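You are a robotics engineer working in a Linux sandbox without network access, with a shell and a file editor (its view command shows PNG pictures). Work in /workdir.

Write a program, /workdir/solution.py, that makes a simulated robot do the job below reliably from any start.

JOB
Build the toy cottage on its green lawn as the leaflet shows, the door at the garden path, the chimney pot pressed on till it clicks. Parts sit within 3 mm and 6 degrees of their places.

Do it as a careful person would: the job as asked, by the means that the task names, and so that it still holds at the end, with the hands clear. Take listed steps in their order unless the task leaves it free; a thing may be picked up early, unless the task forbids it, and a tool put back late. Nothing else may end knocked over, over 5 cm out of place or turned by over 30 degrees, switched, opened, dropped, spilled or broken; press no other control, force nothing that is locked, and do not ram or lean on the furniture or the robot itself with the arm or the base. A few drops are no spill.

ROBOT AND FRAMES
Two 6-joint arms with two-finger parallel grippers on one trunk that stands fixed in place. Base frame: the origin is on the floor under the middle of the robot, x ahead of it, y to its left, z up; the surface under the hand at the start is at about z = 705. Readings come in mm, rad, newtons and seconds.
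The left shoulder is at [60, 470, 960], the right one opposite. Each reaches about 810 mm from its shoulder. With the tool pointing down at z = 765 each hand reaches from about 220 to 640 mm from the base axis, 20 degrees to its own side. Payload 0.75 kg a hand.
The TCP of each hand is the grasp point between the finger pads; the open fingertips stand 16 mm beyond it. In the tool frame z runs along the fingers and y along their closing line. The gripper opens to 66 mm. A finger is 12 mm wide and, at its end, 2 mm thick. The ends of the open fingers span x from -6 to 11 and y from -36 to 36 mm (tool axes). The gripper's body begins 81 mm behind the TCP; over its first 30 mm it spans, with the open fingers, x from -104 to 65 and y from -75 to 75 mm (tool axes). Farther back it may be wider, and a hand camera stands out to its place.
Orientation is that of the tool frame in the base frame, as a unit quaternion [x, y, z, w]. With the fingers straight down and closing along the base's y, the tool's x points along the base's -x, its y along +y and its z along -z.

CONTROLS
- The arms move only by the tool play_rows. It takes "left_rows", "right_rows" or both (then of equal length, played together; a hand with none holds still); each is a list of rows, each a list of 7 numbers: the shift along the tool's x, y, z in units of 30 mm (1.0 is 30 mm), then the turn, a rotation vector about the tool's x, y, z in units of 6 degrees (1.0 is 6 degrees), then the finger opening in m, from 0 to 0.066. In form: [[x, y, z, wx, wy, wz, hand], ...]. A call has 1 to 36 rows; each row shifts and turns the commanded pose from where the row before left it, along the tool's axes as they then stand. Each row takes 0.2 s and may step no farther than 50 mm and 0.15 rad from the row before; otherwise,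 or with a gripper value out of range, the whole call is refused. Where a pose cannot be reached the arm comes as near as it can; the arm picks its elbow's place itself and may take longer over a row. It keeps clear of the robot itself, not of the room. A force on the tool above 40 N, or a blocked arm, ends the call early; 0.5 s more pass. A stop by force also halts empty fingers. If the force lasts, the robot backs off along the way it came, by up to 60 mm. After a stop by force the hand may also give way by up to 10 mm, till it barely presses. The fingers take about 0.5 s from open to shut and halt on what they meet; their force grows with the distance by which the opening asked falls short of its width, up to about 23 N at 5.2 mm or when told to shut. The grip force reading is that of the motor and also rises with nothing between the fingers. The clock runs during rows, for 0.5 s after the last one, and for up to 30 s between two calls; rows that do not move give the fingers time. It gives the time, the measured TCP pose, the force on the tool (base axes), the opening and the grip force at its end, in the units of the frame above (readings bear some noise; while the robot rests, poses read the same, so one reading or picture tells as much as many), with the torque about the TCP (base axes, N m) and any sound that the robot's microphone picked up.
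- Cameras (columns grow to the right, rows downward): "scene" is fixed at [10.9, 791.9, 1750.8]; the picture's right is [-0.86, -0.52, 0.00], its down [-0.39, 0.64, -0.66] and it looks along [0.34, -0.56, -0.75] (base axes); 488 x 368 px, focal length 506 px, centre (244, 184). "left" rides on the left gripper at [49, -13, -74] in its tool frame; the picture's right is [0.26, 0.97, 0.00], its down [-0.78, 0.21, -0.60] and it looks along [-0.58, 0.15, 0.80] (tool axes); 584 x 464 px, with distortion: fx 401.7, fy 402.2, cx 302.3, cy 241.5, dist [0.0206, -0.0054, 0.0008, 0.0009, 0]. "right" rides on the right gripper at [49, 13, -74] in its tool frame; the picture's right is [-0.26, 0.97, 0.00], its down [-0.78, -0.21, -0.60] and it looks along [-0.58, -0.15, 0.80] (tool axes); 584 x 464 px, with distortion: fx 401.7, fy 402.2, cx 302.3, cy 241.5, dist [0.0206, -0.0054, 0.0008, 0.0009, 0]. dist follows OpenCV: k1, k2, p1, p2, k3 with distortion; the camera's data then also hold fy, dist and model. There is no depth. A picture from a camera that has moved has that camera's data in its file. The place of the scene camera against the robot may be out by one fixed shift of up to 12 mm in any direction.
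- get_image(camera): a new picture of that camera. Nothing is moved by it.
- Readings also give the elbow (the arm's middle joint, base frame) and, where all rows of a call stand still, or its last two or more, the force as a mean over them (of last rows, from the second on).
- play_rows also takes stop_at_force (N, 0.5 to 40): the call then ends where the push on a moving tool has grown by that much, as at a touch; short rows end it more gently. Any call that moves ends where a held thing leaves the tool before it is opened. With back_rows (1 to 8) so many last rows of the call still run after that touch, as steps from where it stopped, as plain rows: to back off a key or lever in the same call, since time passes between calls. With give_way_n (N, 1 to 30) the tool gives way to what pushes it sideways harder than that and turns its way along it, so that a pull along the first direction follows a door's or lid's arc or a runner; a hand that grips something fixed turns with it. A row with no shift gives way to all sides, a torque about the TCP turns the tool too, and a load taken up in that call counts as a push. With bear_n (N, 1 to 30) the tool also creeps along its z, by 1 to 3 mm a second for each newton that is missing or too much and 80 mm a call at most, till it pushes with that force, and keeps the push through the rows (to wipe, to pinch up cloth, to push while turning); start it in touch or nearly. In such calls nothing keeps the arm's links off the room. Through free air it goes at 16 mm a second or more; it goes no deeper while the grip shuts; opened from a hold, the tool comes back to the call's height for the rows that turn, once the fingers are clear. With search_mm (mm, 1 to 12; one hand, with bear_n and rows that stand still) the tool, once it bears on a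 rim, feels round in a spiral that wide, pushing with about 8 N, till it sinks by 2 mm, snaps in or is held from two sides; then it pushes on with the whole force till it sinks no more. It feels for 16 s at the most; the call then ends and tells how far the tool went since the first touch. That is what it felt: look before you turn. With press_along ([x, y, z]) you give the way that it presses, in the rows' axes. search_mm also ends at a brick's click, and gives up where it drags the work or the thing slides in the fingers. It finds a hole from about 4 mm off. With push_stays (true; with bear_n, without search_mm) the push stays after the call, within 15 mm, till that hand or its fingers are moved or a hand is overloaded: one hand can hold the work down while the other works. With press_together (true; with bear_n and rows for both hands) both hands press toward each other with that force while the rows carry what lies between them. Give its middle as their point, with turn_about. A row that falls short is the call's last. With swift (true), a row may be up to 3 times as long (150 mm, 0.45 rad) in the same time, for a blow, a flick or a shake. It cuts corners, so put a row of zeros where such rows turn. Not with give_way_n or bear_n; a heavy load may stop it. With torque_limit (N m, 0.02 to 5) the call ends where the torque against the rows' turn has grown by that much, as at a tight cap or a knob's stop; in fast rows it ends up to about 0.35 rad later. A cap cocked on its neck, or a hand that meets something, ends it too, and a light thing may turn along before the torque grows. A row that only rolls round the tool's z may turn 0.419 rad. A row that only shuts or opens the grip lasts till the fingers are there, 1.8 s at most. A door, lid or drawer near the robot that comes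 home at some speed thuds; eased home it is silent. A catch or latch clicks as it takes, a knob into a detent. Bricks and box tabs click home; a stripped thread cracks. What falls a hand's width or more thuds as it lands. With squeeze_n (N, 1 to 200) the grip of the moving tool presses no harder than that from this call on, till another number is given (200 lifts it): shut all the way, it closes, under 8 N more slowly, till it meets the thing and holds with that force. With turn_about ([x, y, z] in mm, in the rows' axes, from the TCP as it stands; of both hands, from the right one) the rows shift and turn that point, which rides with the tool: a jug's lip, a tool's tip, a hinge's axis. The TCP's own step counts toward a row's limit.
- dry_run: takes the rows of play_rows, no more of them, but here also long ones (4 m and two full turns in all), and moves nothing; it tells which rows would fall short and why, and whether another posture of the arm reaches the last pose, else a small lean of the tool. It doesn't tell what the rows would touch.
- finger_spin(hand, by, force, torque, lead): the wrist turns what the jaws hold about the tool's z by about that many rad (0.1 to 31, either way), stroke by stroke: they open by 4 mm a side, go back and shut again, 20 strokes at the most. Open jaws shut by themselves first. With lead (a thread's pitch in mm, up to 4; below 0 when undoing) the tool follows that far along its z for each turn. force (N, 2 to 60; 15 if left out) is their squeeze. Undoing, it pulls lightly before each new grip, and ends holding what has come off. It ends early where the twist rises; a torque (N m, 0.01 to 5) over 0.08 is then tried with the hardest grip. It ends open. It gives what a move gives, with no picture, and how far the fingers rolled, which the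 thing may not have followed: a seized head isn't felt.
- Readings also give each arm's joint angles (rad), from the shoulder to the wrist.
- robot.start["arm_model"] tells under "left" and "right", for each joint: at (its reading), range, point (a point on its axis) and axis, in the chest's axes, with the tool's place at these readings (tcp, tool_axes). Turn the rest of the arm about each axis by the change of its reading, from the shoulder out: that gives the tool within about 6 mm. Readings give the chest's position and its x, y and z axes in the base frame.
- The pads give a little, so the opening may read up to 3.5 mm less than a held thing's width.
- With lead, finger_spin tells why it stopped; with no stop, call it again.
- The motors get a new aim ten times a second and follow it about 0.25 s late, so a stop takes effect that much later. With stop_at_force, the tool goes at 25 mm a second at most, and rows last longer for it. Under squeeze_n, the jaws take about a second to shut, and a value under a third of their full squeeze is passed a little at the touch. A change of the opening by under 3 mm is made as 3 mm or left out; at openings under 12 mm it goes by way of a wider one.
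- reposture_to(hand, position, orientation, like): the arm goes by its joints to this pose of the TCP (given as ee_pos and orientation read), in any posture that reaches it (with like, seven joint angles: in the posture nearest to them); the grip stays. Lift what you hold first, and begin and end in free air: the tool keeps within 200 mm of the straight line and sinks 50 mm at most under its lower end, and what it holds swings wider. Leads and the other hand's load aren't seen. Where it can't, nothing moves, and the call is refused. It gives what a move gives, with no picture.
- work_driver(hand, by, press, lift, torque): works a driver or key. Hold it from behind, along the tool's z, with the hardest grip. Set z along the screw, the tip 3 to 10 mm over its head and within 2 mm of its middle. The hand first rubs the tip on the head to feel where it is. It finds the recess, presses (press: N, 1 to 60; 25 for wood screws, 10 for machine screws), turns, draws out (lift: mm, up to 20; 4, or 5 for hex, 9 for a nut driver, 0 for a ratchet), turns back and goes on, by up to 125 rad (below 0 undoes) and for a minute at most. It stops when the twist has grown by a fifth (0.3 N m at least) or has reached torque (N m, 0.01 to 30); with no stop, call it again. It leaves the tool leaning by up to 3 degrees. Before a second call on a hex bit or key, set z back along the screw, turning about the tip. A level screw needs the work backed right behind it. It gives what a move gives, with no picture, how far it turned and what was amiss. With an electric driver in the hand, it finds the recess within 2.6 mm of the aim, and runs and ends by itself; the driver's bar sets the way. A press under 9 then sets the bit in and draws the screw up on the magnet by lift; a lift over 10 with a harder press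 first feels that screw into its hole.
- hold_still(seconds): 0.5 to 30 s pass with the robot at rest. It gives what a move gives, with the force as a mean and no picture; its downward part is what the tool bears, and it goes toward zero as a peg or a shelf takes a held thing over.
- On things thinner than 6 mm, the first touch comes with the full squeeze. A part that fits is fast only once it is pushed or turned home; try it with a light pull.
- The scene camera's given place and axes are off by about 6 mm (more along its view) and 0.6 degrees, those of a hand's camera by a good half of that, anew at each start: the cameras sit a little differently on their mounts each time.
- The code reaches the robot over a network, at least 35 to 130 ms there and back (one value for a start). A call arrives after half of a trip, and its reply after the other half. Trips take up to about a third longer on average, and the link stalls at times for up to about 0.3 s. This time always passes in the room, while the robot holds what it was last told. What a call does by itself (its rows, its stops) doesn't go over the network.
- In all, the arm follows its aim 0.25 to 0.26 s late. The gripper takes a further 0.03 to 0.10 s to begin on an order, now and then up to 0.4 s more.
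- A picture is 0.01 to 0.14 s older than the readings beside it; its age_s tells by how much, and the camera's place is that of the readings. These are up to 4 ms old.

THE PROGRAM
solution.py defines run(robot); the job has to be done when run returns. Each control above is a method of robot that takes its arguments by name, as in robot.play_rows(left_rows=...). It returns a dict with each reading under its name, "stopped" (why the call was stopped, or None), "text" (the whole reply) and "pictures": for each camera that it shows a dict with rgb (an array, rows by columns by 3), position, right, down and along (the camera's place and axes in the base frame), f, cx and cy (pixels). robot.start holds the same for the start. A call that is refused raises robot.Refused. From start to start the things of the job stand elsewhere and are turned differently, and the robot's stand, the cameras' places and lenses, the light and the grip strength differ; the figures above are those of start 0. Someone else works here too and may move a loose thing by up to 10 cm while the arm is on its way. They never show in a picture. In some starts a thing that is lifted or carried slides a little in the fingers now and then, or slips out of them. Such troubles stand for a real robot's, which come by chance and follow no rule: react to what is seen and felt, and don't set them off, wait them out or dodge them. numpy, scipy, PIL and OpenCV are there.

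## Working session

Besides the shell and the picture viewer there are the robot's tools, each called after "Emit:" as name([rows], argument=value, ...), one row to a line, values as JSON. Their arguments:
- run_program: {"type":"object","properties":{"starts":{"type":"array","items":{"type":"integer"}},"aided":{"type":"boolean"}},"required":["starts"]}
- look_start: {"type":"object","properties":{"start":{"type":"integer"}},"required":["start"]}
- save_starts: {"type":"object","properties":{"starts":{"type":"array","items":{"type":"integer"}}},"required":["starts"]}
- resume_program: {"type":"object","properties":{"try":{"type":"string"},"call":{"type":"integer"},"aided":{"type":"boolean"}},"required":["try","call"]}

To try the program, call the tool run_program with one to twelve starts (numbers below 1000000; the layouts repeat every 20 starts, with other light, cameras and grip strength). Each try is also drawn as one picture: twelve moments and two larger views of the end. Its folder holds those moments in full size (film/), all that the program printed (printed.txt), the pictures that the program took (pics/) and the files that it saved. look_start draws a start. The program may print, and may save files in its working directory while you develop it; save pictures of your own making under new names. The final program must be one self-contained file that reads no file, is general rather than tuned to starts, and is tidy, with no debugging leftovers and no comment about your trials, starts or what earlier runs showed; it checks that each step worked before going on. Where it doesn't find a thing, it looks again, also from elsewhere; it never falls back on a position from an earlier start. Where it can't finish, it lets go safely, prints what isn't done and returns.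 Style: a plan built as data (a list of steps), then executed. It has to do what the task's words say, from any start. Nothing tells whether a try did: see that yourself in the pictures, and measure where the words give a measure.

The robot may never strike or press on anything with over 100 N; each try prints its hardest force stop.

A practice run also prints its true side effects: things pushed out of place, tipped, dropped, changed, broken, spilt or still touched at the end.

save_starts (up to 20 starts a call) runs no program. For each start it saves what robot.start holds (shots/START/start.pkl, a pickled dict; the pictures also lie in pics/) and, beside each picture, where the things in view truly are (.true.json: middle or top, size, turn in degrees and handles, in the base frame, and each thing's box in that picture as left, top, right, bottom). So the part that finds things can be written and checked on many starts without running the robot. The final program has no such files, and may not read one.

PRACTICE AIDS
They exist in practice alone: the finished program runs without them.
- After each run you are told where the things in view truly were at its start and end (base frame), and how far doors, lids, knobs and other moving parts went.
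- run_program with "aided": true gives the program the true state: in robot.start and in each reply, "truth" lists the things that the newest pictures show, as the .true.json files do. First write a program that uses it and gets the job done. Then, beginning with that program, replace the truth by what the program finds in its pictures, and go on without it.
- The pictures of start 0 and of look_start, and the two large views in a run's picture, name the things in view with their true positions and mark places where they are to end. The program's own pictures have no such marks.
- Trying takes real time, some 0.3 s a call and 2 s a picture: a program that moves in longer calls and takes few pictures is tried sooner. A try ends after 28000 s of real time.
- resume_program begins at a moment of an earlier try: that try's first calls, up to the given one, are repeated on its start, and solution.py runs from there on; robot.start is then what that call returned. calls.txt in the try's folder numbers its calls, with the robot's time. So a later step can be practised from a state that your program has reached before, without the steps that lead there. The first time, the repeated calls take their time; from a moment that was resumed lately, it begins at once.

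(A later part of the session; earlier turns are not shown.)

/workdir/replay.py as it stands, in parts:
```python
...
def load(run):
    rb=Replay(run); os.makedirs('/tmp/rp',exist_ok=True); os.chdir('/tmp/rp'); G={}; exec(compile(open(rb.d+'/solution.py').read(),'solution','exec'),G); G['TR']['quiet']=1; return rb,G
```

View /workdir/v/doors.png

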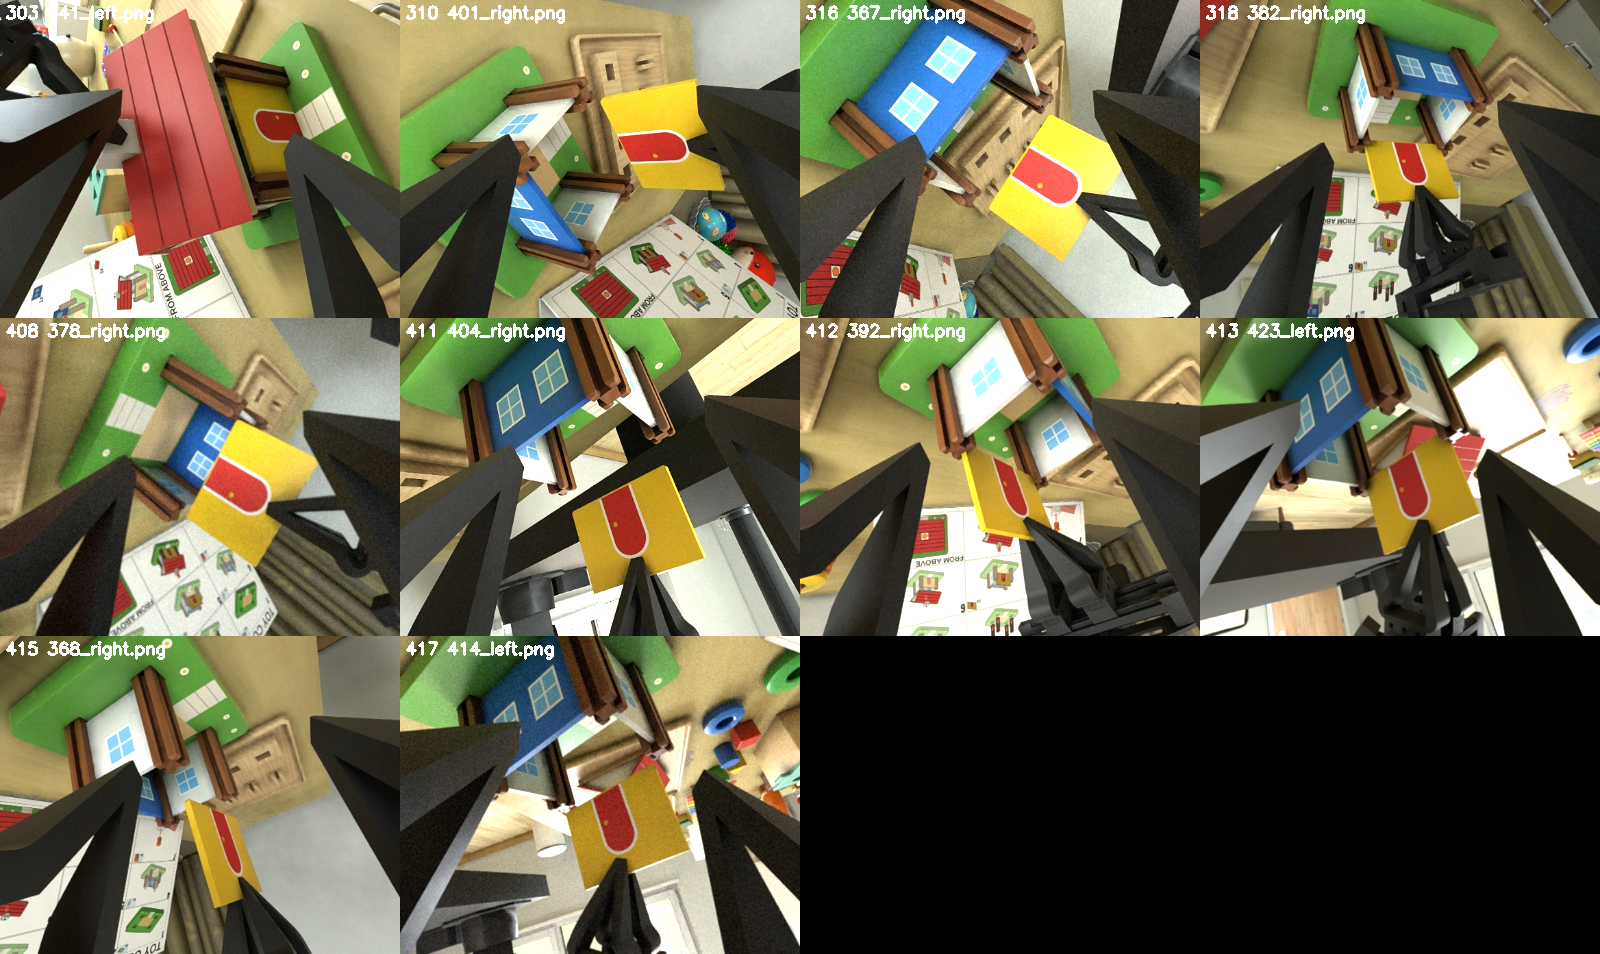

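Emit:
run_program(starts=[5021,5042,5063,5085,5106,5127,5150,5171,5193,5214,5236,5258], aided=false)

```text
start 5021: the program ran to its end; ended at 516 s after 471 calls; force stops 0; side effects: none; picture: runs/043_start5021/film.png
truly, at the start (base frame, mm): cottage lawn middle [355.0, 84.0, 716.0], turned -83.0 degrees; grooved corner post middle [253.0, 271.0, 760.0], turned -93.0 degrees; grooved corner post middle [305.0, 268.0, 760.0], turned -93.0 degrees; grooved corner post middle [357.0, 266.0, 760.0], turned -93.0 degrees; grooved corner post middle [409.0, 263.0, 760.0], turned -93.0 degrees; cottage blue window panel middle [365.0, 406.0, 748.0], turned -93.0 degrees; cottage short side panel middle [257.0, 411.0, 748.0], turned -93.0 degrees; cottage short side panel middle [419.0, 403.0, 748.0], turned -93.0 degrees; cottage yellow door panel middle [311.0, 408.0, 748.0], turned -93.0 degrees; cottage roof middle [305.0, -269.0, 752.0], turned 138.0 degrees; wooden play tray middle [336.0, 362.0, 716.0], turned -93.0 degrees; wooden play tray middle [314.0, -242.0, 712.0], turned -88.0 degrees; leaflet middle [655.0, 186.0, 838.0], turned -87.0 degrees; blue stacking ring middle [535.0, -170.0, 714.0], turned -90.0 degrees; green stacking ring middle [615.0, -115.0, 714.0], turned -90.0 degrees; red cube block middle [580.0, -240.0, 721.0], turned -90.0 degrees
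truly, at the end (base frame, mm): cottage lawn middle [355.0, 84.0, 716.0], turned -83.0 degrees; cottage roof middle [356.0, 84.0, 843.0], turned 97.0 degrees; chimney pot middle [356.0, 84.0, 888.0], turned -126.0 degrees; wooden play tray middle [336.0, 362.0, 716.0], turned -93.0 degrees; wooden play tray middle [314.0, -242.0, 712.0], turned -88.0 degrees; green hexagon block middle [558.0, -399.0, 724.0], turned -39.0 degrees; blue cylinder block middle [558.0, -293.0, 724.0], turned -73.0 degrees; yellow triangle block middle [585.0, -343.0, 724.0], turned -56.0 degrees; glockenspiel mallet middle [462.0, -570.0, 713.0], turned -90.0 degrees; toy glockenspiel middle [550.0, -570.0, 718.0], turned -90.0 degrees; red cube block middle [580.0, -240.0, 721.0], turned -90.0 degrees; blue stacking ring middle [535.0, -170.0, 714.0], turned -90.0 degrees; shape sorter lid middle [713.0, -315.0, 794.0], turned to -0.0 degrees (shut 0.0, open 115.0); leaflet middle [655.0, 186.0, 838.0], turned -87.0 degrees
truly, parts that move: shape sorter lid turns from 0 (shut) to 115 (open) degrees: -0 at the start, -0 to -0 on the way, -0 at the end
The cottage is built.

start 5042: the program ran to its end; ended at 512 s after 488 calls; force stops 0; side effects: none; picture: runs/043_start5042/film.png
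truly, at the start (base frame, mm): cottage lawn middle [418.0, 55.0, 716.0], turned -87.0 degrees; grooved corner post middle [306.0, 228.0, 760.0], turned -90.0 degrees; grooved corner post middle [358.0, 228.0, 760.0], turned -90.0 degrees; grooved corner post middle [410.0, 228.0, 760.0], turned -90.0 degrees; grooved corner post middle [462.0, 228.0, 760.0], turned -90.0 degrees; cottage blue window panel middle [411.0, 368.0, 748.0], turned -90.0 degrees; cottage short side panel middle [303.0, 368.0, 748.0], turned -90.0 degrees; cottage short side panel middle [465.0, 368.0, 748.0], turned -90.0 degrees; cottage yellow door panel middle [357.0, 368.0, 748.0], turned -90.0 degrees; cottage roof middle [419.0, -165.0, 752.0], turned -176.0 degrees; chimney pot middle [372.0, -451.0, 714.0], turned 171.0 degrees; wooden play tray middle [384.0, 323.0, 716.0], turned -90.0 degrees; leaflet middle [649.0, 187.0, 838.0], turned -95.0 degrees; wooden play tray middle [379.0, -239.0, 712.0], turned -87.0 degrees; top grey drawer middle [374.0, 486.0, 567.0], slid to 0.0 (shut 0.0, open 296.0)
truly, at the end (base frame, mm): cottage lawn middle [418.0, 55.0, 716.0], turned -87.0 degrees; grooved corner post middle [381.0, -2.0, 761.0], turned -87.0 degrees; grooved corner post middle [375.0, 108.0, 761.0], turned -87.0 degrees; cottage yellow door panel middle [378.0, 53.0, 764.0], turned -87.0 degrees; cottage roof middle [417.0, 55.0, 843.0], turned -87.0 degrees; chimney pot middle [417.0, 55.0, 888.0], turned -95.0 degrees; wooden play tray middle [384.0, 323.0, 716.0], turned -90.0 degrees; wooden play tray middle [379.0, -239.0, 712.0], turned -87.0 degrees; green hexagon block middle [608.0, -399.0, 724.0], turned -39.0 degrees; glockenspiel mallet middle [512.0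, -570.0, 713.0], turned -90.0 degrees; blue cylinder block middle [608.0, -293.0, 724.0], turned -73.0 degrees; yellow triangle block middle [635.0, -343.0, 724.0], turned -56.0 degrees; middle birch drawer middle [381.0, -378.0, 591.0], slid to 0.0 (shut 0.0, open 304.0); toy glockenspiel middle [600.0, -570.0, 718.0], turned -90.0 degrees; red cube block middle [630.0, -240.0, 721.0], turned -90.0 degrees; leaflet middle [649.0, 187.0, 838.0], turned -95.0 degrees
truly, parts that move: top grey drawer slides from 0 (shut) to 296 (open) mm: 0 at the start, 0 to 0 on the way, 0 at the end; left birch drawer slides from 0 (shut) to 304 (open) mm: 0 at the start, 0 to 0 on the way, 0 at the end; middle birch drawer slides from 0 (shut) to 304 (open) mm: 0 at the start, 0 to 0 on the way, 0 at the end
The cottage is built.

start 5063: the program ran to its end; ended at 469 s after 456 calls; force stops 0; side effects: none; picture: runs/043_start5063/film.png
truly, at the start (base frame, mm): cottage lawn middle [401.0, 100.0, 716.0], turned -112.0 degrees; grooved corner post middle [351.0, 310.0, 760.0], turned -93.0 degrees; grooved corner post middle [403.0, 307.0, 760.0], turned -93.0 degrees; grooved corner post middle [455.0, 305.0, 760.0], turned -93.0 degrees; grooved corner post middle [507.0, 302.0, 760.0], turned -93.0 degrees; cottage blue window panel middle [463.0, 444.0, 748.0], turned -93.0 degrees; cottage short side panel middle [355.0, 450.0, 748.0], turned -93.0 degrees; cottage short side panel middle [516.0, 442.0, 748.0], turned -93.0 degrees; cottage yellow door panel middle [409.0, 447.0, 748.0], turned -93.0 degrees; cottage roof middle [463.0, -226.0, 752.0], turned -109.0 degrees; chimney pot middle [331.0, -260.0, 720.0], turned -129.0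 degrees; wooden play tray middle [433.0, 401.0, 716.0], turned -93.0 degrees; wooden play tray middle [423.0, -208.0, 712.0], turned -92.0 degrees; left birch drawer middle [431.0, 94.0, 591.0], slid to 0.0 (shut 0.0, open 304.0); blue stacking ring middle [635.0, -120.0, 714.0], turned -90.0 degrees
truly, at the end (base frame, mm): cottage lawn middle [401.0, 100.0, 716.0], turned -112.0 degrees; cottage roof middle [400.0, 101.0, 843.0], turned 68.0 degrees; chimney pot middle [400.0, 101.0, 888.0], turned -112.0 degrees; wooden play tray middle [432.0, 401.0, 716.0], turned -93.0 degrees; wooden play tray middle [423.0, -208.0, 712.0], turned -92.0 degrees; glockenspiel mallet middle [562.0, -520.0, 713.0], turned -90.0 degrees; green hexagon block middle [658.0, -349.0, 724.0], turned -39.0 degrees; middle birch drawer middle [431.0, -328.0, 591.0], slid to 0.0 (shut 0.0, open 304.0); leaflet middle [689.0, 240.0, 838.0], turned -90.0 degrees; toy glockenspiel middle [650.0, -520.0, 718.0], turned -90.0 degrees
truly, parts that move: left birch drawer slides from 0 (shut) to 304 (open) mm: 0 at the start, 0 to 0 on the way, 0 at the end; top grey drawer slides from 0 (shut) to 296 (open) mm: 0 at the start, 0 to 0 on the way, 0 at the end; middle birch drawer slides from 0 (shut) to 304 (open) mm: 0 at the start, 0 to 0 on the way, 0 at the end
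The cottage is built.

start 5085: the program ran to its end; ended at 512 s after 462 calls; force stops 0; side effects: none; picture: runs/043_start5085/film.png
truly, at the start (base frame, mm): cottage lawn middle [352.0, 27.0, 716.0], turned 75.0 degrees; grooved corner post middle [250.0, 263.0, 760.0], turned -94.0 degrees; grooved corner post middle [302.0, 260.0, 760.0], turned -94.0 degrees; grooved corner post middle [354.0, 256.0, 760.0], turned -94.0 degrees; grooved corner post middle [406.0, 253.0, 760.0], turned -94.0 degrees; cottage blue window panel middle [364.0, 396.0, 748.0], turned -94.0 degrees; cottage short side panel middle [257.0, 403.0, 748.0], turned -94.0 degrees; cottage short side panel middle [418.0, 392.0, 748.0], turned -94.0 degrees; cottage yellow door panel middle [311.0, 399.0, 748.0], turned -94.0 degrees; cottage roof middle [396.0, -246.0, 752.0], turned 89.0 degrees; chimney pot middle [248.0, -243.0, 720.0], turned 165.0 degrees; wooden play tray middle [335.0, 353.0, 716.0], turned -94.0 degrees; wooden play tray middle [343.0, -258.0, 712.0], turned -91.0 degrees; blue stacking ring middle [535.0, -170.0, 714.0], turned -90.0 degrees; leaflet middle [654.0, 187.0, 838.0], turned -100.0 degrees; green stacking ring middle [615.0, -115.0, 714.0], turned -90.0 degrees
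truly, at the end (base frame, mm): cottage lawn middle [352.0, 27.0, 716.0], turned 75.0 degrees; grooved corner post middle [299.0, -16.0, 760.0], turned -105.0 degrees; grooved corner post middle [328.0, 90.0, 760.0], turned -105.0 degrees; cottage blue window panel middle [314.0, 37.0, 764.0], turned -105.0 degrees; cottage roof middle [353.0, 27.0, 843.0], turned 75.0 degrees; chimney pot middle [353.0, 27.0, 888.0], turned -169.0 degrees; wooden play tray middle [334.0, 353.0, 716.0], turned -94.0 degrees; wooden play tray middle [343.0, -258.0, 712.0], turned -91.0 degrees; green hexagon block middle [558.0, -399.0, 724.0], turned -39.0 degrees; blue cylinder block middle [558.0, -293.0, 724.0], turned -73.0 degrees; yellow triangle block middle [585.0, -343.0, 724.0], turned -56.0 degrees; glockenspiel mallet middle [462.0, -570.0, 713.0], turned -90.0 degrees; toy glockenspiel middle [550.0, -570.0, 718.0], turned -90.0 degrees; red cube block middle [580.0, -240.0, 721.0], turned -90.0 degrees; blue stacking ring middle [535.0, -170.0, 714.0], turned -90.0 degrees; leaflet middle [654.0, 187.0, 838.0], turned -100.0 degrees
The cottage is built.

start 5106: the program ran to its end; ended at 559 s after 512 calls; force stops 0; side effects: none; picture: runs/043_start5106/film.png
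truly, at the start (base frame, mm): cottage lawn middle [421.0, 34.0, 716.0], turned -32.0 degrees; grooved corner post middle [307.0, 276.0, 760.0], turned -94.0 degrees; grooved corner post middle [359.0, 273.0, 760.0], turned -94.0 degrees; grooved corner post middle [410.0, 269.0, 760.0], turned -94.0 degrees; grooved corner post middle [462.0, 266.0, 760.0], turned -94.0 degrees; cottage blue window panel middle [421.0, 409.0, 748.0], turned -94.0 degrees; cottage short side panel middle [313.0, 416.0, 748.0], turned -94.0 degrees; cottage short side panel middle [475.0, 405.0, 748.0], turned -94.0 degrees; cottage yellow door panel middle [367.0, 412.0, 748.0], turned -94.0 degrees; cottage roof middle [375.0, -228.0, 752.0], turned -153.0 degrees; chimney pot middle [325.0, -387.0, 720.0], turned 51.0 degrees; wooden play tray middle [391.0, 366.0, 716.0], turned -94.0 degrees; wooden play tray middle [364.0, -270.0, 712.0], turned -89.0 degrees; blue stacking ring middle [585.0, -170.0, 714.0], turned -90.0 degrees; green stacking ring middle [665.0, -115.0, 714.0], turned -90.0 degrees; leaflet middle [675.0, 182.0, 838.0], turned -85.0 degrees
truly, at the end (base frame, mm): cottage lawn middle [421.0, 34.0, 716.0], turned -32.0 degrees; grooved corner post middle [445.0, -29.0, 761.0], turned 148.0 degrees; grooved corner post middle [488.0, 39.0, 761.0], turned 148.0 degrees; grooved corner post middle [352.0, 30.0, 761.0], turned -122.0 degrees; cottage short side panel middle [467.0, 5.0, 764.0], turned 58.0 degrees; cottage yellow door panel middle [399.0, 0.0, 764.0], turned 148.0 degrees; cottage roof middle [420.0, 35.0, 843.0], turned -32.0 degrees; chimney pot middle [420.0, 35.0, 888.0], turned -121.0 degrees; wooden play tray middle [391.0, 366.0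, 716.0], turned -94.0 degrees; wooden play tray middle [364.0, -270.0, 712.0], turned -89.0 degrees; green hexagon block middle [608.0, -399.0, 724.0], turned -39.0 degrees; glockenspiel mallet middle [512.0, -570.0, 713.0], turned -90.0 degrees; blue cylinder block middle [608.0, -293.0, 724.0], turned -73.0 degrees; yellow triangle block middle [635.0, -343.0, 724.0], turned -56.0 degrees; middle birch drawer middle [381.0, -378.0, 591.0], slid to 0.0 (shut 0.0, open 304.0); toy glockenspiel middle [600.0, -570.0, 718.0], turned -90.0 degrees
truly, parts that move: middle birch drawer slides from 0 (shut) to 304 (open) mm: 0 at the start, 0 to 0 on the way, 0 at the end
post: the post has not gone in
The cottage is built.

start 5127: the program ran to its end; ended at 478 s after 464 calls; force stops 0; side effects: none; picture: runs/043_start5127/film.png
truly, at the start (base frame, mm): cottage lawn middle [441.0, 143.0, 716.0], turned 77.0 degrees; grooved corner post middle [341.0, 379.0, 760.0], turned -100.0 degrees; grooved corner post middle [392.0, 369.0, 760.0], turned -100.0 degrees; grooved corner post middle [443.0, 360.0, 760.0], turned -100.0 degrees; grooved corner post middle [494.0, 351.0, 760.0], turned -100.0 degrees; cottage blue window panel middle [469.0, 498.0, 748.0], turned -100.0 degrees; cottage short side panel middle [363.0, 517.0, 748.0], turned -100.0 degrees; cottage short side panel middle [523.0, 488.0, 748.0], turned -100.0 degrees; cottage yellow door panel middle [416.0, 507.0, 748.0], turned -100.0 degrees; cottage roof middle [418.0, -139.0, 752.0], turned -63.0 degrees; chimney pot middle [443.0, -340.0, 715.0], turned -23.0 degrees; glockenspiel mallet middle [562.0, -470.0, 713.0], turned -90.0 degrees; sponge middle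 [585.0, -685.0, 721.0]; toy glockenspiel middle [650.0, -470.0, 718.0], turned -90.0 degrees; wooden play tray middle [435.0, 458.0, 716.0], turned -100.0 degrees; right birch drawer middle [431.0, -699.0, 591.0], slid to 0.0 (shut 0.0, open 304.0)
truly, at the end (base frame, mm): cottage lawn middle [441.0, 143.0, 716.0], turned 77.0 degrees; cottage roof middle [440.0, 144.0, 843.0], turned -102.0 degrees; chimney pot middle [440.0, 144.0, 888.0], turned -98.0 degrees; wooden play tray middle [432.0, 459.0, 716.0], turned -101.0 degrees; glockenspiel mallet middle [562.0, -470.0, 713.0], turned -90.0 degrees; wooden play tray middle [435.0, -150.0, 712.0], turned -90.0 degrees; toy glockenspiel middle [650.0, -470.0, 718.0], turned -90.0 degrees; green hexagon block middle [658.0, -299.0, 724.0], turned -39.0 degrees; middle birch drawer middle [431.0, -278.0, 591.0], slid to 0.0 (shut 0.0, open 304.0)
truly, parts that move: right birch drawer slides from 0 (shut) to 304 (open) mm: 0 at the start, 0 to 0 on the way, 0 at the end; left birch drawer slides from 0 (shut) to 304 (open) mm: 0 at the start, 0 to 0 on the way, 0 at the end; top grey drawer slides from 0 (shut) to 296 (open) mm: 0 at the start, 0 to 0 on the way, 0 at the end; middle birch drawer slides from 0 (shut) to 304 (open) mm: 0 at the start, 0 to 0 on the way, 0 at the end
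The cottage is built.

start 5150: the program ran to its end; ended at 467 s after 444 calls; force stops 0; side effects: none; picture: runs/043_start5150/film.png
truly, at the start (base frame, mm): cottage lawn middle [439.0, 127.0, 716.0], turned -158.0 degrees; grooved corner post middle [362.0, 322.0, 760.0], turned -89.0 degrees; grooved corner post middle [414.0, 323.0, 760.0], turned -89.0 degrees; grooved corner post middle [466.0, 324.0, 760.0], turned -89.0 degrees; grooved corner post middle [518.0, 325.0, 760.0], turned -89.0 degrees; cottage blue window panel middle [464.0, 464.0, 748.0], turned -89.0 degrees; cottage short side panel middle [356.0, 462.0, 748.0], turned -89.0 degrees; cottage short side panel middle [518.0, 465.0, 748.0], turned -89.0 degrees; cottage yellow door panel middle [410.0, 463.0, 748.0], turned -89.0 degrees; cottage roof middle [452.0, -139.0, 752.0], turned 54.0 degrees; chimney pot middle [442.0, -289.0, 720.0], turned -90.0 degrees; wooden play tray middle [455.0, -166.0, 712.0], turned -90.0 degrees; wooden play tray middle [438.0, 419.0, 716.0], turned -89.0 degrees; left birch drawer middle [431.0, 144.0, 591.0], slid to 0.0 (shut 0.0, open 304.0); blue stacking ring middle [635.0, -70.0, 714.0], turned -90.0 degrees
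truly, at the end (base frame, mm): cottage lawn middle [439.0, 127.0, 716.0], turned -158.0 degrees; cottage roof middle [438.0, 128.0, 843.0], turned 23.0 degrees; chimney pot middle [438.0, 128.0, 888.0], turned -86.0 degrees; wooden play tray middle [438.0, 419.0, 716.0], turned -89.0 degrees; glockenspiel mallet middle [562.0, -470.0, 713.0], turned -90.0 degrees; wooden play tray middle [455.0, -166.0, 712.0], turned -90.0 degrees; toy glockenspiel middle [650.0, -470.0, 718.0], turned -90.0 degrees; green hexagon block middle [658.0, -299.0, 724.0], turned -39.0 degrees; middle birch drawer middle [431.0, -278.0, 591.0], slid to 0.0 (shut 0.0, open 304.0)
truly, parts that move: left birch drawer slides from 0 (shut) to 304 (open) mm: 0 at the start, 0 to 0 on the way, 0 at the end; top grey drawer slides from 0 (shut) to 296 (open) mm: 0 at the start, 0 to 0 on the way, 0 at the end; middle birch drawer slides from 0 (shut) to 304 (open) mm: 0 at the start, 0 to 0 on the way, 0 at the end
The cottage is built.

start 5171: the program ran to its end; ended at 567 s after 508 calls; force stops 0; side effects: none; picture: runs/043_start5171/film.png
truly, at the start (base frame, mm): cottage lawn middle [314.0, -53.0, 716.0], turned -100.0 degrees; grooved corner post middle [260.0, 173.0, 760.0], turned -91.0 degrees; grooved corner post middle [312.0, 171.0, 760.0], turned -91.0 degrees; grooved corner post middle [364.0, 170.0, 760.0], turned -91.0 degrees; grooved corner post middle [416.0, 169.0, 760.0], turned -91.0 degrees; cottage blue window panel middle [368.0, 310.0, 748.0], turned -91.0 degrees; cottage short side panel middle [260.0, 313.0, 748.0], turned -91.0 degrees; cottage short side panel middle [422.0, 309.0, 748.0], turned -91.0 degrees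; cottage yellow door panel middle [314.0, 311.0, 748.0], turned -91.0 degrees; cottage roof middle [280.0, -311.0, 752.0], turned -96.0 degrees; chimney pot middle [332.0, -442.0, 720.0], turned 17.0 degrees; wooden play tray middle [340.0, 266.0, 716.0], turned -91.0 degrees; leaflet middle [657.0, 142.0, 838.0], turned -83.0 degrees; blue stacking ring middle [535.0, -220.0, 714.0], turned -90.0 degrees; green stacking ring middle [615.0, -165.0, 714.0], turned -90.0 degrees; wooden play tray middle [322.0, -345.0, 712.0], turned -88.0 degrees
truly, at the end (base frame, mm): cottage lawn middle [314.0, -53.0, 716.0], turned -100.0 degrees; grooved corner post middle [265.0, -100.0, 760.0], turned -9.0 degrees; grooved corner post middle [363.0, -5.0, 760.0], turned -100.0 degrees; cottage short side panel middle [323.0, 2.0, 764.0], turned 170.0 degrees; cottage roof middle [314.0, -53.0, 843.0], turned -100.0 degrees; chimney pot middle [314.0, -53.0, 888.0], turned -14.0 degrees; wooden play tray middle [322.0, -345.0, 712.0], turned -88.0 degrees; wooden play tray middle [340.0, 265.0, 716.0], turned -91.0 degrees; green hexagon block middle [558.0, -449.0, 724.0], turned -39.0 degrees; blue cylinder block middle [558.0, -343.0, 724.0], turned -73.0 degrees; yellow triangle block middle [585.0, -393.0, 724.0], turned -56.0 degrees; red cube block middle [580.0, -290.0, 721.0], turned -90.0 degrees; blue stacking ring middle [535.0, -220.0, 714.0], turned -90.0 degrees; glockenspiel mallet middle [462.0, -620.0, 713.0], turned -90.0 degrees; toy glockenspiel middle [550.0, -620.0, 718.0], turned -90.0 degrees; shape sorter lid middle [713.0, -365.0, 794.0], turned to -0.0 degrees (shut 0.0, open 115.0)
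truly, parts that move: shape sorter lid turns from 0 (shut) to 115 (open) degrees: -0 at the start, -0 to -0 on the way, -0 at the end
The cottage is built.

start 5193: the program ran to its end; ended at 582 s after 536 calls; force stops 0; side effects: none; picture: runs/043_start5193/film.png
truly, at the start (base frame, mm): cottage lawn middle [444.0, -18.0, 716.0], turned 2.0 degrees; grooved corner post middle [360.0, 148.0, 760.0], turned -91.0 degrees; grooved corner post middle [412.0, 147.0, 760.0], turned -91.0 degrees; grooved corner post middle [464.0, 146.0, 760.0], turned -91.0 degrees; grooved corner post middle [516.0, 145.0, 760.0], turned -91.0 degrees; cottage blue window panel middle [468.0, 286.0, 748.0], turned -91.0 degrees; cottage short side panel middle [360.0, 288.0, 748.0], turned -91.0 degrees; cottage short side panel middle [522.0, 285.0, 748.0], turned -91.0 degrees; cottage yellow door panel middle [414.0, 287.0, 748.0], turned -91.0 degrees; cottage roof middle [384.0, -239.0, 752.0], turned 104.0 degrees; chimney pot middle [378.0, -483.0, 714.0], turned 116.0 degrees; wooden play tray middle [440.0, 242.0, 716.0], turned -91.0 degrees; wooden play tray middle [424.0, -279.0, 712.0], turned -91.0 degrees; leaflet middle [722.0, 146.0, 838.0], turned -98.0 degrees; blue stacking ring middle [635.0, -220.0, 714.0], turned -90.0 degrees; top grey drawer middle [424.0, 436.0, 567.0], slid to 0.0 (shut 0.0, open 296.0)
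truly, at the end (base frame, mm): cottage lawn middle [444.0, -18.0, 716.0], turned 2.0 degrees; grooved corner post middle [498.0, 23.0, 761.0], turned -88.0 degrees; cottage blue window panel middle [443.0, 22.0, 764.0], turned -179.0 degrees; cottage roof middle [443.0, -17.0, 843.0], turned -179.0 degrees; chimney pot middle [443.0, -17.0, 888.0], turned -139.0 degrees; wooden play tray middle [424.0, -279.0, 712.0], turned -91.0 degrees; wooden play tray middle [439.0, 241.0, 716.0], turned -91.0 degrees; middle birch drawer middle [431.0, -428.0, 591.0], slid to 0.0 (shut 0.0, open 304.0); green hexagon block middle [658.0, -449.0, 724.0], turned -39.0 degrees; blue cylinder block middle [658.0, -343.0, 724.0], turned -73.0 degrees; glockenspiel mallet middle [562.0, -620.0, 713.0], turned -90.0 degrees; yellow triangle block middle [685.0, -393.0, 724.0], turned -56.0 degrees
truly, parts that move: top grey drawer slides from 0 (shut) to 296 (open) mm: 0 at the start, 0 to 0 on the way, 0 at the end; left birch drawer slides from 0 (shut) to 304 (open) mm: 0 at the start, 0 to 0 on the way, 0 at the end; middle birch drawer slides from 0 (shut) to 304 (open) mm: 0 at the start, 0 to 0 on the way, 0 at the end
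The cottage is built.

start 5214: the program ran to its end; ended at 583 s after 526 calls; force stops 0; side effects: none; picture: runs/043_start5214/film.png
truly, at the start (base frame, mm): cottage lawn middle [353.0, -23.0, 716.0], turned -79.0 degrees; grooved corner post middle [299.0, 211.0, 760.0], turned -96.0 degrees; grooved corner post middle [351.0, 206.0, 760.0], turned -96.0 degrees; grooved corner post middle [403.0, 201.0, 760.0], turned -96.0 degrees; grooved corner post middle [454.0, 196.0, 760.0], turned -96.0 degrees; cottage blue window panel middle [417.0, 340.0, 748.0], turned -96.0 degrees; cottage short side panel middle [309.0, 350.0, 748.0], turned -96.0 degrees; cottage short side panel middle [471.0, 335.0, 748.0], turned -96.0 degrees; cottage yellow door panel middle [363.0, 345.0, 748.0], turned -96.0 degrees; cottage roof middle [425.0, -302.0, 752.0], turned -2.0 degrees; chimney pot middle [315.0, -350.0, 720.0], turned 99.0 degrees; wooden play tray middle [386.0, 298.0, 716.0], turned -96.0 degrees; leaflet middle [655.0, 121.0, 838.0], turned -92.0 degrees; wooden play tray middle [401.0, -301.0, 712.0], turned -89.0 degrees
truly, at the end (base frame, mm): cottage lawn middle [353.0, -23.0, 716.0], turned -79.0 degrees; grooved corner post middle [404.0, -69.0, 761.0], turned 11.0 degrees; grooved corner post middle [304.0, 24.0, 761.0], turned -79.0 degrees; grooved corner post middle [382.0, 39.0, 761.0], turned -79.0 degrees; cottage blue window panel middle [393.0, -15.0, 764.0], turned -79.0 degrees; cottage short side panel middle [343.0, 31.0, 764.0], turned -169.0 degrees; cottage roof middle [355.0, -21.0, 843.0], turned 101.0 degrees; chimney pot middle [355.0, -21.0, 888.0], turned -167.0 degrees; wooden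 play tray middle [401.0, -301.0, 712.0], turned -89.0 degrees; wooden play tray middle [386.0, 298.0, 716.0], turned -96.0 degrees; green hexagon block middle [608.0, -449.0, 724.0], turned -39.0 degrees; blue cylinder block middle [608.0, -343.0, 724.0], turned -73.0 degrees; yellow triangle block middle [635.0, -393.0, 724.0], turned -56.0 degrees; middle birch drawer middle [381.0, -428.0, 591.0], slid to 0.0 (shut 0.0, open 304.0); red cube block middle [630.0, -290.0, 721.0], turned -90.0 degrees; blue stacking ring middle [585.0, -220.0, 714.0], turned -90.0 degrees
truly, parts that move: left birch drawer slides from 0 (shut) to 304 (open) mm: 0 at the start, 0 to 0 on the way, 0 at the end; top grey drawer slides from 0 (shut) to 296 (open) mm: 0 at the start, 0 to 0 on the way, 0 at the end; middle birch drawer slides from 0 (shut) to 304 (open) mm: 0 at the start, 0 to 0 on the way, 0 at the end
The cottage is built.

start 5236: the program ran to its end; ended at 549 s after 502 calls; force stops 0; side effects: none; picture: runs/043_start5236/film.png
truly, at the start (base frame, mm): cottage lawn middle [422.0, 45.0, 716.0], turned -179.0 degrees; grooved corner post middle [290.0, 251.0, 760.0], turned -100.0 degrees; grooved corner post middle [341.0, 242.0, 760.0], turned -100.0 degrees; grooved corner post middle [392.0, 232.0, 760.0], turned -100.0 degrees; grooved corner post middle [443.0, 223.0, 760.0], turned -100.0 degrees; cottage blue window panel middle [418.0, 370.0, 748.0], turned -100.0 degrees; cottage short side panel middle [312.0, 389.0, 748.0], turned -100.0 degrees; cottage short side panel middle [472.0, 360.0, 748.0], turned -100.0 degrees; cottage yellow door panel middle [365.0, 379.0, 748.0], turned -100.0 degrees; cottage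 roof middle [362.0, -209.0, 752.0], turned -33.0 degrees; wooden play tray middle [384.0, 330.0, 716.0], turned -100.0 degrees; wooden play tray middle [385.0, -250.0, 712.0], turned -90.0 degrees; blue stacking ring middle [585.0, -170.0, 714.0], turned -90.0 degrees; green stacking ring middle [665.0, -115.0, 714.0], turned -90.0 degrees
truly, at the end (base frame, mm): cottage lawn middle [422.0, 45.0, 716.0], turned -179.0 degrees; grooved corner post middle [368.0, 3.0, 761.0], turned -89.0 degrees; grooved corner post middle [365.0, 84.0, 761.0], turned -88.0 degrees; cottage roof middle [421.0, 46.0, 843.0], turned -178.0 degrees; chimney pot middle [421.0, 46.0, 888.0], turned -84.0 degrees; wooden play tray middle [382.0, 331.0, 716.0], turned -101.0 degrees; wooden play tray middle [385.0, -250.0, 712.0], turned -90.0 degrees; green hexagon block middle [608.0, -399.0, 724.0], turned -39.0 degrees; glockenspiel mallet middle [512.0, -570.0, 713.0], turned -90.0 degrees; blue cylinder block middle [608.0, -293.0, 724.0], turned -73.0 degrees; yellow triangle block middle [635.0, -343.0, 724.0], turned -56.0 degrees; toy glockenspiel middle [600.0, -570.0, 718.0], turned -90.0 degrees; red cube block middle [630.0, -240.0, 721.0], turned -90.0 degrees; blue stacking ring middle [585.0, -170.0, 714.0], turned -90.0 degrees
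truly, parts that move: top grey drawer slides from 0 (shut) to 296 (open) mm: 0 at the start, 0 to 0 on the way, 0 at the end
The cottage is built.

start 5258: the program ran to its end; ended at 500 s after 453 calls; force stops 0; side effects: none; picture: runs/043_start5258/film.png
truly, at the start (base frame, mm): cottage lawn middle [343.0, 46.0, 716.0], turned 103.0 degrees; grooved corner post middle [308.0, 233.0, 760.0], turned -91.0 degrees; grooved corner post middle [360.0, 232.0, 760.0], turned -91.0 degrees; grooved corner post middle [412.0, 231.0, 760.0], turned -91.0 degrees; grooved corner post middle [464.0, 231.0, 760.0], turned -91.0 degrees; cottage blue window panel middle [414.0, 371.0, 748.0], turned -91.0 degrees; cottage short side panel middle [306.0, 373.0, 748.0], turned -91.0 degrees; cottage short side panel middle [468.0, 371.0, 748.0], turned -91.0 degrees; cottage yellow door panel middle [360.0, 372.0, 748.0], turned -91.0 degrees; cottage roof middle [368.0, -201.0, 752.0], turned -18.0 degrees; chimney pot middle [326.0, -352.0, 723.0], turned -93.0 degrees; wooden play tray middle [387.0, 327.0, 716.0], turned -91.0 degrees; leaflet middle [665.0, 199.0, 838.0], turned -85.0 degrees; wooden play tray middle [391.0, -256.0, 712.0], turned -93.0 degrees; blue stacking ring middle [585.0, -170.0, 714.0], turned -90.0 degrees; top grey drawer middle [374.0, 486.0, 567.0], slid to 0.0 (shut 0.0, open 296.0)
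truly, at the end (base frame, mm): cottage lawn middle [343.0, 46.0, 716.0], turned 103.0 degrees; cottage roof middle [344.0, 47.0, 843.0], turned -77.0 degrees; chimney pot middle [344.0, 47.0, 888.0], turned 66.0 degrees; wooden play tray middle [386.0, 327.0, 716.0], turned -91.0 degrees; wooden play tray middle [391.0, -256.0, 712.0], turned -93.0 degrees; green hexagon block middle [608.0, -399.0, 724.0], turned -39.0 degrees; glockenspiel mallet middle [512.0, -570.0, 713.0], turned -90.0 degrees; blue cylinder block middle [608.0, -293.0, 724.0], turned -73.0 degrees; yellow triangle block middle [635.0, -343.0, 724.0], turned -56.0 degrees; toy glockenspiel middle [600.0, -570.0, 718.0], turned -90.0 degrees; middle birch drawer middle [381.0, -378.0, 591.0], slid to 0.0 (shut 0.0, open 304.0); leaflet middle [665.0, 199.0, 838.0], turned -85.0 degrees; red cube block middle [630.0, -240.0, 721.0], turned -90.0 degrees; blue stacking ring middle [585.0, -170.0, 714.0], turned -90.0 degrees
truly, parts that move: top grey drawer slides from 0 (shut) to 296 (open) mm: 0 at the start, 0 to 0 on the way, 0 at the end; left birch drawer slides from 0 (shut) to 304 (open) mm: 0 at the start, 0 to 0 on the way, 0 at the end; middle birch drawer slides from 0 (shut) to 304 (open) mm: 0 at the start, 0 to 0 on the way, 0 at the end
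The cottage is built.
```

```bash
cd /workdir && grep -n -i "trial\|earlier\|truth\|open(\|pickle\|imwrite\|print(\|sleep" solution.py; grep -n "^\s*#" solution.py; python3 -m pyflakes solution.py 2>&1 | head; sed -n 420,640p solution.py
```

```text
1869:                print(f"{part.name}: {new}")
1997:            print(f"Gave up: {trouble}.")
1998:            print("Not done:", "; ".join(left.words for left in plan[number:]))
2001:        print("The cottage is built.")
30:# ---------------------------------------------------------------- poses
103:# ---------------------------------------------------------------- shapes
204:# ---------------------------------------------------------------- colours
206:# For each colour: its means of log(R/G), log(B/G) and log(brightness / that of the wood around),
207:# and their spreads.
318:# ---------------------------------------------------------------- what is known of the room
612:# ---------------------------------------------------------------- the parts and the hands
686:# ---------------------------------------------------------------- the arms
901:# ---------------------------------------------------------------- room to move
985:# ---------------------------------------------------------------- moving and looking
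1184:# ---------------------------------------------------------------- the things of the job
1277:# ---------------------------------------------------------------- choosing how to carry a part
1391:# ---------------------------------------------------------------- finding things
1558:# ---------------------------------------------------------------- the work
1959:# ---------------------------------------------------------------- the plan
python3.13: No module named pyflakes
                back = inverse(body.placed())
                its_far, its_colour = body.shape.cast(apply(back, origin), rays @ back[:3, :3].T)
                colour = np.where(its_far < far, its_colour, colour)
                far = np.minimum(far, its_far)
        return far, colour

    def outline(self, picture, camera, bodies, without=()):
        """The points of the bodies' outlines at which the picture should show a change of colour."""
        view = camera.placed()
        eye, axes = view[:3, 3], view[:3, :3]
        pieces = []
        for number, body in enumerate(bodies):
            placed = body.placed()
            points, normals, colours, weights = body.shape.outline(apply(inverse(placed), eye),
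                                                                   self.POINT_SPACING / picture.focal[0])
            pieces.append(((apply(placed, points) - eye) @ axes, normals @ placed[:3, :3].T @ axes, colours,
                           weights, np.full(len(points), number)))
        points, normals, inner, weights, owners = map(np.concatenate, zip(*pieces))
        pixels, normals = picture.project(points), unit(normals[:, :2])
        keep = np.flatnonzero((points[:, 2] > 15) & picture.holds(pixels))
        sides = np.vstack([pixels[keep] + side * normals[keep] for side in (-0.02, -2.0, 2.5)])
        far, colour = (a.reshape(3, -1) for a in self.cast(eye, picture.rays(sides) @ axes.T, without))
        distance = np.linalg.norm(points[keep], axis=1)
        seen = ((far[0] > distance - 1.5) & (colour[0] == inner[keep]) & (colour[1] == inner[keep])
                & (colour[2] != inner[keep]) & (far[2] > distance - 10))
        keep, outer = keep[seen], colour[2][seen]
        points, normals, owners = points[keep], normals[keep], owners[keep]
        depth = points[:, 2:]
        pull = normals * picture.focal / depth
        pull = np.hstack([pull, -(pull * points[:, :2]).sum(1, keepdims=True) / depth]) @ axes.T
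        per_twist = np.hstack([pull, np.cross(points @ axes.T + eye, pull)])
        blur = np.hypot(0.45, 0.15 * picture.focal[0] / depth[:, 0])
        return Outline(pixels[keep], normals, inner[keep], outer, weights[keep], blur, per_twist, owners)

    def response(self, outline, camera, bodies):
        """How many pixels each point of the outline moves for each unit of error in the state."""
        result, of_camera = np.zeros((len(outline.owners), len(self.covariance))), camera.response()
        for number, body in enumerate(bodies):
            own = outline.owners == number
            result[own] = outline.per_twist[own] @ (body.response() - of_camera)
        return result

    def insight(self, picture, camera, bodies, frame):
        """For each body, the information on its twist in this frame that a picture would give."""
        outline = self.outline(picture, camera, bodies)
        sharpness = np.sqrt(outline.weights / self.POINTS_ALIKE) / outline.blur
        rows = outline.per_twist @ adjoint(frame) * sharpness[:, None]
        return np.array([rows[outline.owners == k].T @ rows[outline.owners == k] for k in range(len(bodies))])

    def match(self, picture, camera, bodies, without=()):
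        """Corrects the state by a picture, and tells for each body how well its outline fits."""
        before = self.snapshot()
        values, vectors = np.linalg.eigh(self.covariance)
        root = vectors * np.sqrt(np.maximum(values, 0))
        state = np.zeros(len(root))
        for reach in (1.0, 0.25, 0.0):
            outline = self.outline(picture, camera, bodies, without)
            if len(outline.pixels) < 8:
                self.restore(before)
                return {body: Match(0.0, 0.0) for body in bodies}
            response = self.response(outline, camera, bodies) @ root
            doubt = reach * np.minimum(np.linalg.norm(response, axis=1), 25)
            offsets, suits = picture.find_edges(outline.pixels, outline.normals, outline.inner, outline.outer,
                                                int(2.5 * np.percentile(doubt, 95)) + 4)
            offsets = offsets + (response @ state)[:, None]
            state, information = self.settle(outline, response, offsets, suits, doubt, state, reach == 1.0)
            self.restore(before)
            self.correct(root @ state)
        self.covariance = root @ np.linalg.solve(np.eye(len(root)) + information, root.T)
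        near = np.abs(offsets - (response @ state)[:, None]) < 1.0 + outline.blur[:, None]
        fits = (near & (suits > 0.2)).any(1) * outline.weights
        counts = [outline.weights[outline.owners == k].sum() for k in range(len(bodies))]
        return {body: Match(fits[outline.owners == k].sum() / max(counts[k], 1e-6), counts[k])
                for k, body in enumerate(bodies)}

    def settle(self, outline, response, offsets, suits, doubt, state, widely):
        """The whitened state that best lays the outline on the edges found, and the information gained."""
        values, vectors = np.linalg.eigh(response.T @ response)
        basis = vectors[:, values > 0.5]
        reduced = response @ basis
        offsets = offsets - (response @ state - reduced @ (basis.T @ state))[:, None]
        weights = outline.weights / self.POINTS_ALIKE

        def likeness(guess, width):
            return suits * np.exp(-0.5 * ((offsets - (guess @ reduced.T)[..., None]) / width[:, None]) ** 2)

        def score(guess, width):
            return np.log(0.08 + likeness(guess, width).sum(-1)) @ weights - 0.5 * (guess ** 2).sum(-1)

        guesses = [basis.T @ state]
        if widely and np.percentile(doubt, 90) > 2.5:
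            draws = self.random.normal(size=(400, basis.shape[1]))
            order = np.argsort(-score(draws, np.hypot(1.0, 0.4 * doubt)) - 0.4 * (draws ** 2).sum(1))
            guesses += list(draws[order[:7]])
        results = []
        for number, guess in enumerate(guesses):
            for share in (1.0, 0.7, 0.5, 0.35, 0.25, 0.17, 0.1, 0.05, 0.0, 0.0, 0.0)[2 if number else 0:]:
                width = np.hypot(1.6 * outline.blur, share * doubt)
                like = likeness(guess, width)
                like /= 0.08 + like.sum(1, keepdims=True)
                strength = weights * (1.6 / width) ** 2
                information = (reduced.T * (strength * like.sum(1))) @ reduced
                guess = np.linalg.solve(np.eye(len(guess)) + information,
                                        reduced.T @ (strength * (like * offsets).sum(1)))
            results.append((score(guess, width), guess, information))
        _, guess, information = max(results, key=lambda result: result[0])
        return basis @ guess, basis @ information @ basis.T


Find = namedtuple("Find", "score placed")


class Search:
    """Finds where a shape would explain those colours of a picture that nothing known explains."""

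    STRIDE = 2

    def __init__(self, world, picture, camera, without):
        self.picture, self.view = picture, camera.placed()
        self.eye = self.view[:3, 3]
        chances = picture.chances()[::self.STRIDE, ::self.STRIDE]
        pixels = np.indices(chances.shape[:2])[::-1].reshape(2, -1).T * self.STRIDE
        far, colour = world.cast(self.eye, self.rays(pixels), without)
        known = (np.isfinite(far) & (colour != COLOURS.index("wood"))).reshape(chances.shape[:2])
        self.open = ~known * (1 - chances[..., COLOURS.index("black")])
        self.chances = chances * ~known[..., None]

    def rays(self, pixels):
        return self.picture.rays(pixels) @ self.view[:3, :3].T

    def pixels(self, points):
        return self.picture.project((points - self.eye) @ self.view[:3, :3])

    def seeds(self, colour, height):
        """Points at that height, behind the patches of the colour, the largest first."""
        patches = cv2.morphologyEx(np.uint8(self.chances[..., colour] > 0.5), cv2.MORPH_OPEN, np.ones((2, 2)))
        _, _, stats, middles = cv2.connectedComponentsWithStats(patches)
        rays = self.rays(middles[1:][np.argsort(-stats[1:, cv2.CC_STAT_AREA])] * self.STRIDE)
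        rays = rays[rays[:, 2] < -0.2]
        return self.eye + rays * (height - self.eye[2]) / rays[:, 2:]

    def template(self, shape, placed, key):
        """Points that sample the shape's picture and a rim around it, their colours, and what each counts for."""
        corners = self.pixels(apply(placed, shape.points))
        pitch = min(np.sqrt(np.prod(np.ptp(corners, axis=0) + 4) / 500), max(5.0, np.ptp(corners, axis=0).max() / 70))
        grid = np.stack(np.meshgrid(*map(np.arange, corners.min(0) - 2 * pitch, corners.max(0) + 3 * pitch,
                                         [pitch] * 2)), -1)
        rays, back = self.rays(grid.reshape(-1, 2)), inverse(placed)
        far, colours = shape.cast(apply(back, self.eye), rays @ back[:3, :3].T)
        inside = np.isfinite(far)
        used = cv2.dilate(np.uint8(inside.reshape(grid.shape[:2])), np.ones((3, 3))).ravel() > 0
        far = np.where(inside, far, np.linalg.norm(apply(placed, shape.middle) - self.eye))
        colours = np.where(inside, colours, key)
        counts = np.where(inside, 1.0, -0.7) / np.sqrt(np.bincount(colours, inside)[colours] + 1)
        return (self.eye + rays * far[:, None])[used], colours[used], counts[used] / max(counts[inside].sum(), 1)

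    def slide(self, shape, placed, key, span, blurred=None):
        """The best fit among level shifts of up to the span. On a blurred picture only the inside counts."""
        points, colours, counts = self.template(shape, placed, key)
        steps = np.linspace(-span, span, 5 if blurred is None else 9)
        shifts = box(steps, steps, (0,))
        pixels = self.pixels(points + shifts[:, None])
        shown = self.picture.holds(pixels, 1)
        columns, rows = np.moveaxis((pixels / self.STRIDE + 0.5).astype(int) * shown[..., None], -1, 0)
        areas = np.maximum(counts, 0)
        if blurred is None:
            scores = shown * self.chances[rows, columns, colours] @ counts
            scores -= 0.2 * shown * self.open[rows, columns] @ areas
        else:
            scores = shown * blurred[rows, columns, colours] @ areas
        return Find(scores.max(), pose(shifts[scores.argmax()]) @ placed)

    def places(self, shape, colour, rest, turns, allowed):
        """The best fits, the very best first. The shape lies as at rest, but shifted and turned."""
        key = COLOURS.index(colour)
        anchor = apply(rest, shape.middles[shape.colours == key].mean(0))
        span, rough, found = 0.4 * shape.radius, [], []
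        blurred = cv2.GaussianBlur(self.chances, (0, 0),
                                   span / 8 * self.picture.focal[0] / (self.eye[2] - anchor[2]) / self.STRIDE)
        for seed in [seed for seed in self.seeds(key, anchor[2]) if allowed(seed)][:6]:
            fits = [self.slide(shape, pose(seed, about_z(yaw)) @ pose(-anchor) @ rest, key, span, blurred)
                    for yaw in np.arange(0, 360 / turns, 15) * DEG]
            rough += sorted(fits, key=lambda fit: -fit.score)[:3]
        for fit in sorted(rough, key=lambda fit: -fit.score)[:9]:
            for step in (1 / 4, 1 / 8, 1 / 20):
                middle = pose(apply(fit.placed, shape.middle))
                fit = max((self.slide(shape, middle @ spin(z=way * step * 26 * DEG) @ inverse(middle) @ fit.placed, key,
                                      step * span) for way in (-1, 0, 1)), key=lambda fit: fit.score)
            found.append(fit)
        return sorted(found, key=lambda fit: -fit.score)


# ---------------------------------------------------------------- the parts and the hands

SOCKET_DEPTH, POST_HEIGHT, PANEL_HEIGHT, CHIMNEY_HEIGHT, TRAY_FLOOR = 16.0, 99.0, 75.0, 73.3, 6.0
SOCKET = np.array([55.0, 40.0])
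POST_SLOTS = [shift(95, y, TRAY_FLOOR) for y in (-78, -26, 26, 78)]
PANEL_SLOTS = [shift(-45, y, TRAY_FLOOR) for y in (-81, -27, 27, 81)]


def tray_shape(holders=()):
    rims = [box((-150, 150), (way * 122, way * 130), (0, 14)) for way in (1, -1)]
    rims += [box((way * 142, way * 150), (-130, 130), (0, 14)) for way in (1, -1)]
    floor = box((-150, 150), (-130, 130), (0, TRAY_FLOOR))
    return Shape([Solid(points, "wood", 0) for points in (floor, *rims, *holders)])


def rack_shape():
    return tray_shape([box((72, 118), (-106, 106), (TRAY_FLOOR, 22))]
                      + [apply(slot, box((-25, 25), (-9, 9), (0, 13))) for slot in PANEL_SLOTS])


def lawn_shape():
    paint = (0, 0.05)
    daisies = ((72.6, -71.6), (42, -68.1), (-44.1, -71.6), (-76.8, -68.3))
    return Shape([Solid(rounded(95, 85, 12, (-22, 0)), "green", 0.5),
                  Solid(box((-42, 42), (-34, 34), paint), "wood"),
                  Solid(box((-15.5, 15.5), (-84.3, -34), paint), "white")]
                 + [Solid(disc(4.3, paint, x, y, 12), "white") for x, y in daisies])
```

```bash
cd /workdir && python3 -c "
import json,glob
f=glob.glob('shots/200/pics/*scene*.true.json')[0]
for t in json.load(open(f)) if isinstance(json.load(open(f)),list) else [json.load(open(f))]:
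    s=json.dumps(t)
    if 'roof' in s or 'lawn' in s: print(s[:900])
"; cat aid.py; cat ex11.py; cat ex14.py
```

```text
{"time_s": 0.0, "things": [{"name": "cottage lawn", "centre": [441.0, -9.0, 716.0], "size": [190.0, 170.0, 22.0], "yaw": -101.0, "tilt": 0, "foot_top_z": [705.0, 727.0], "box": [279, 159, 326, 231]}, {"name": "grooved corner post", "centre": [355.0, 195.0, 760.0], "size": [20.0, 20.0, 99.0], "yaw": -91.0, "tilt": 0, "foot_top_z": [711.0, 810.0], "box": [209, 137, 221, 159]}, {"name": "grooved corner post", "centre": [407.0, 194.0, 760.0], "size": [20.0, 20.0, 99.0], "yaw": -91.0, "tilt": 0, "foot_top_z": [711.0, 810.0], "box": [225, 127, 236, 150]}, {"name": "grooved corner post", "centre": [459.0, 193.0, 760.0], "size": [20.0, 20.0, 99.0], "yaw": -91.0, "tilt": 0, "foot_top_z": [711.0, 810.0], "box": [241, 118, 251, 141]}, {"name": "grooved corner post", "centre": [511.0, 192.0, 760.0], "size": [20.0, 20.0, 99.0], "yaw": -91.0, "tilt": 0, "foot_top_z": [711.0, 810.0], "box": [256, 109, 
def aid_setup(robot,pot=True):
    job=Scout(Rig(robot)); rig=job.rig; sp=spreads(1,.3,.3,1)
    job.lawn.put(None,true_pose(truth(robot,'lawn')[0],22),sp)
    tr=max(truth(robot,'tray'),key=lambda t:t['centre'][1]); job.rack.put(None,true_pose(tr),sp)
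    job.roof.put(None,true_pose(truth(robot,'roof')[0]),sp)
    rig.back=job.rack.local[0,3]+150
    for t in truth(robot,'pot'):
        job.pot.put(None,pose(t['centre'],about_z(t['yaw']*DEG)@about_y(t['tilt']*DEG))@shift(z=-12),spreads(1,1,2,2))
    return job
_run=run
def run(robot):
  try: _run(robot)
  except Exception:
    import traceback; say(traceback.format_exc()); print('CRASH')
  finally: finish()
_close=Builder.close_on
ONCE=[1]
def close_on(self,part,hold,backed):
    _close(self,part,hold,backed)
    if part.name=='roof' and ONCE:
        ONCE.pop(); arm=hold.arm; rig=self.rig
        rig.grip(arm,40); t=above(arm.placed(),19 if hold.tool[2,3]<69 else 18.5); rig.glide(arm,t); rig.hone(arm,t,np.eye(4),spreads(.7,.7,1,1),4); rig.grip(arm,0); say('PEG',arm.opening)
Builder.close_on=close_on
_run=run
def run(robot):
  try: _run(robot)
  except Exception:
    import traceback; say(traceback.format_exc()); print('CRASH')
  finally: finish()
```

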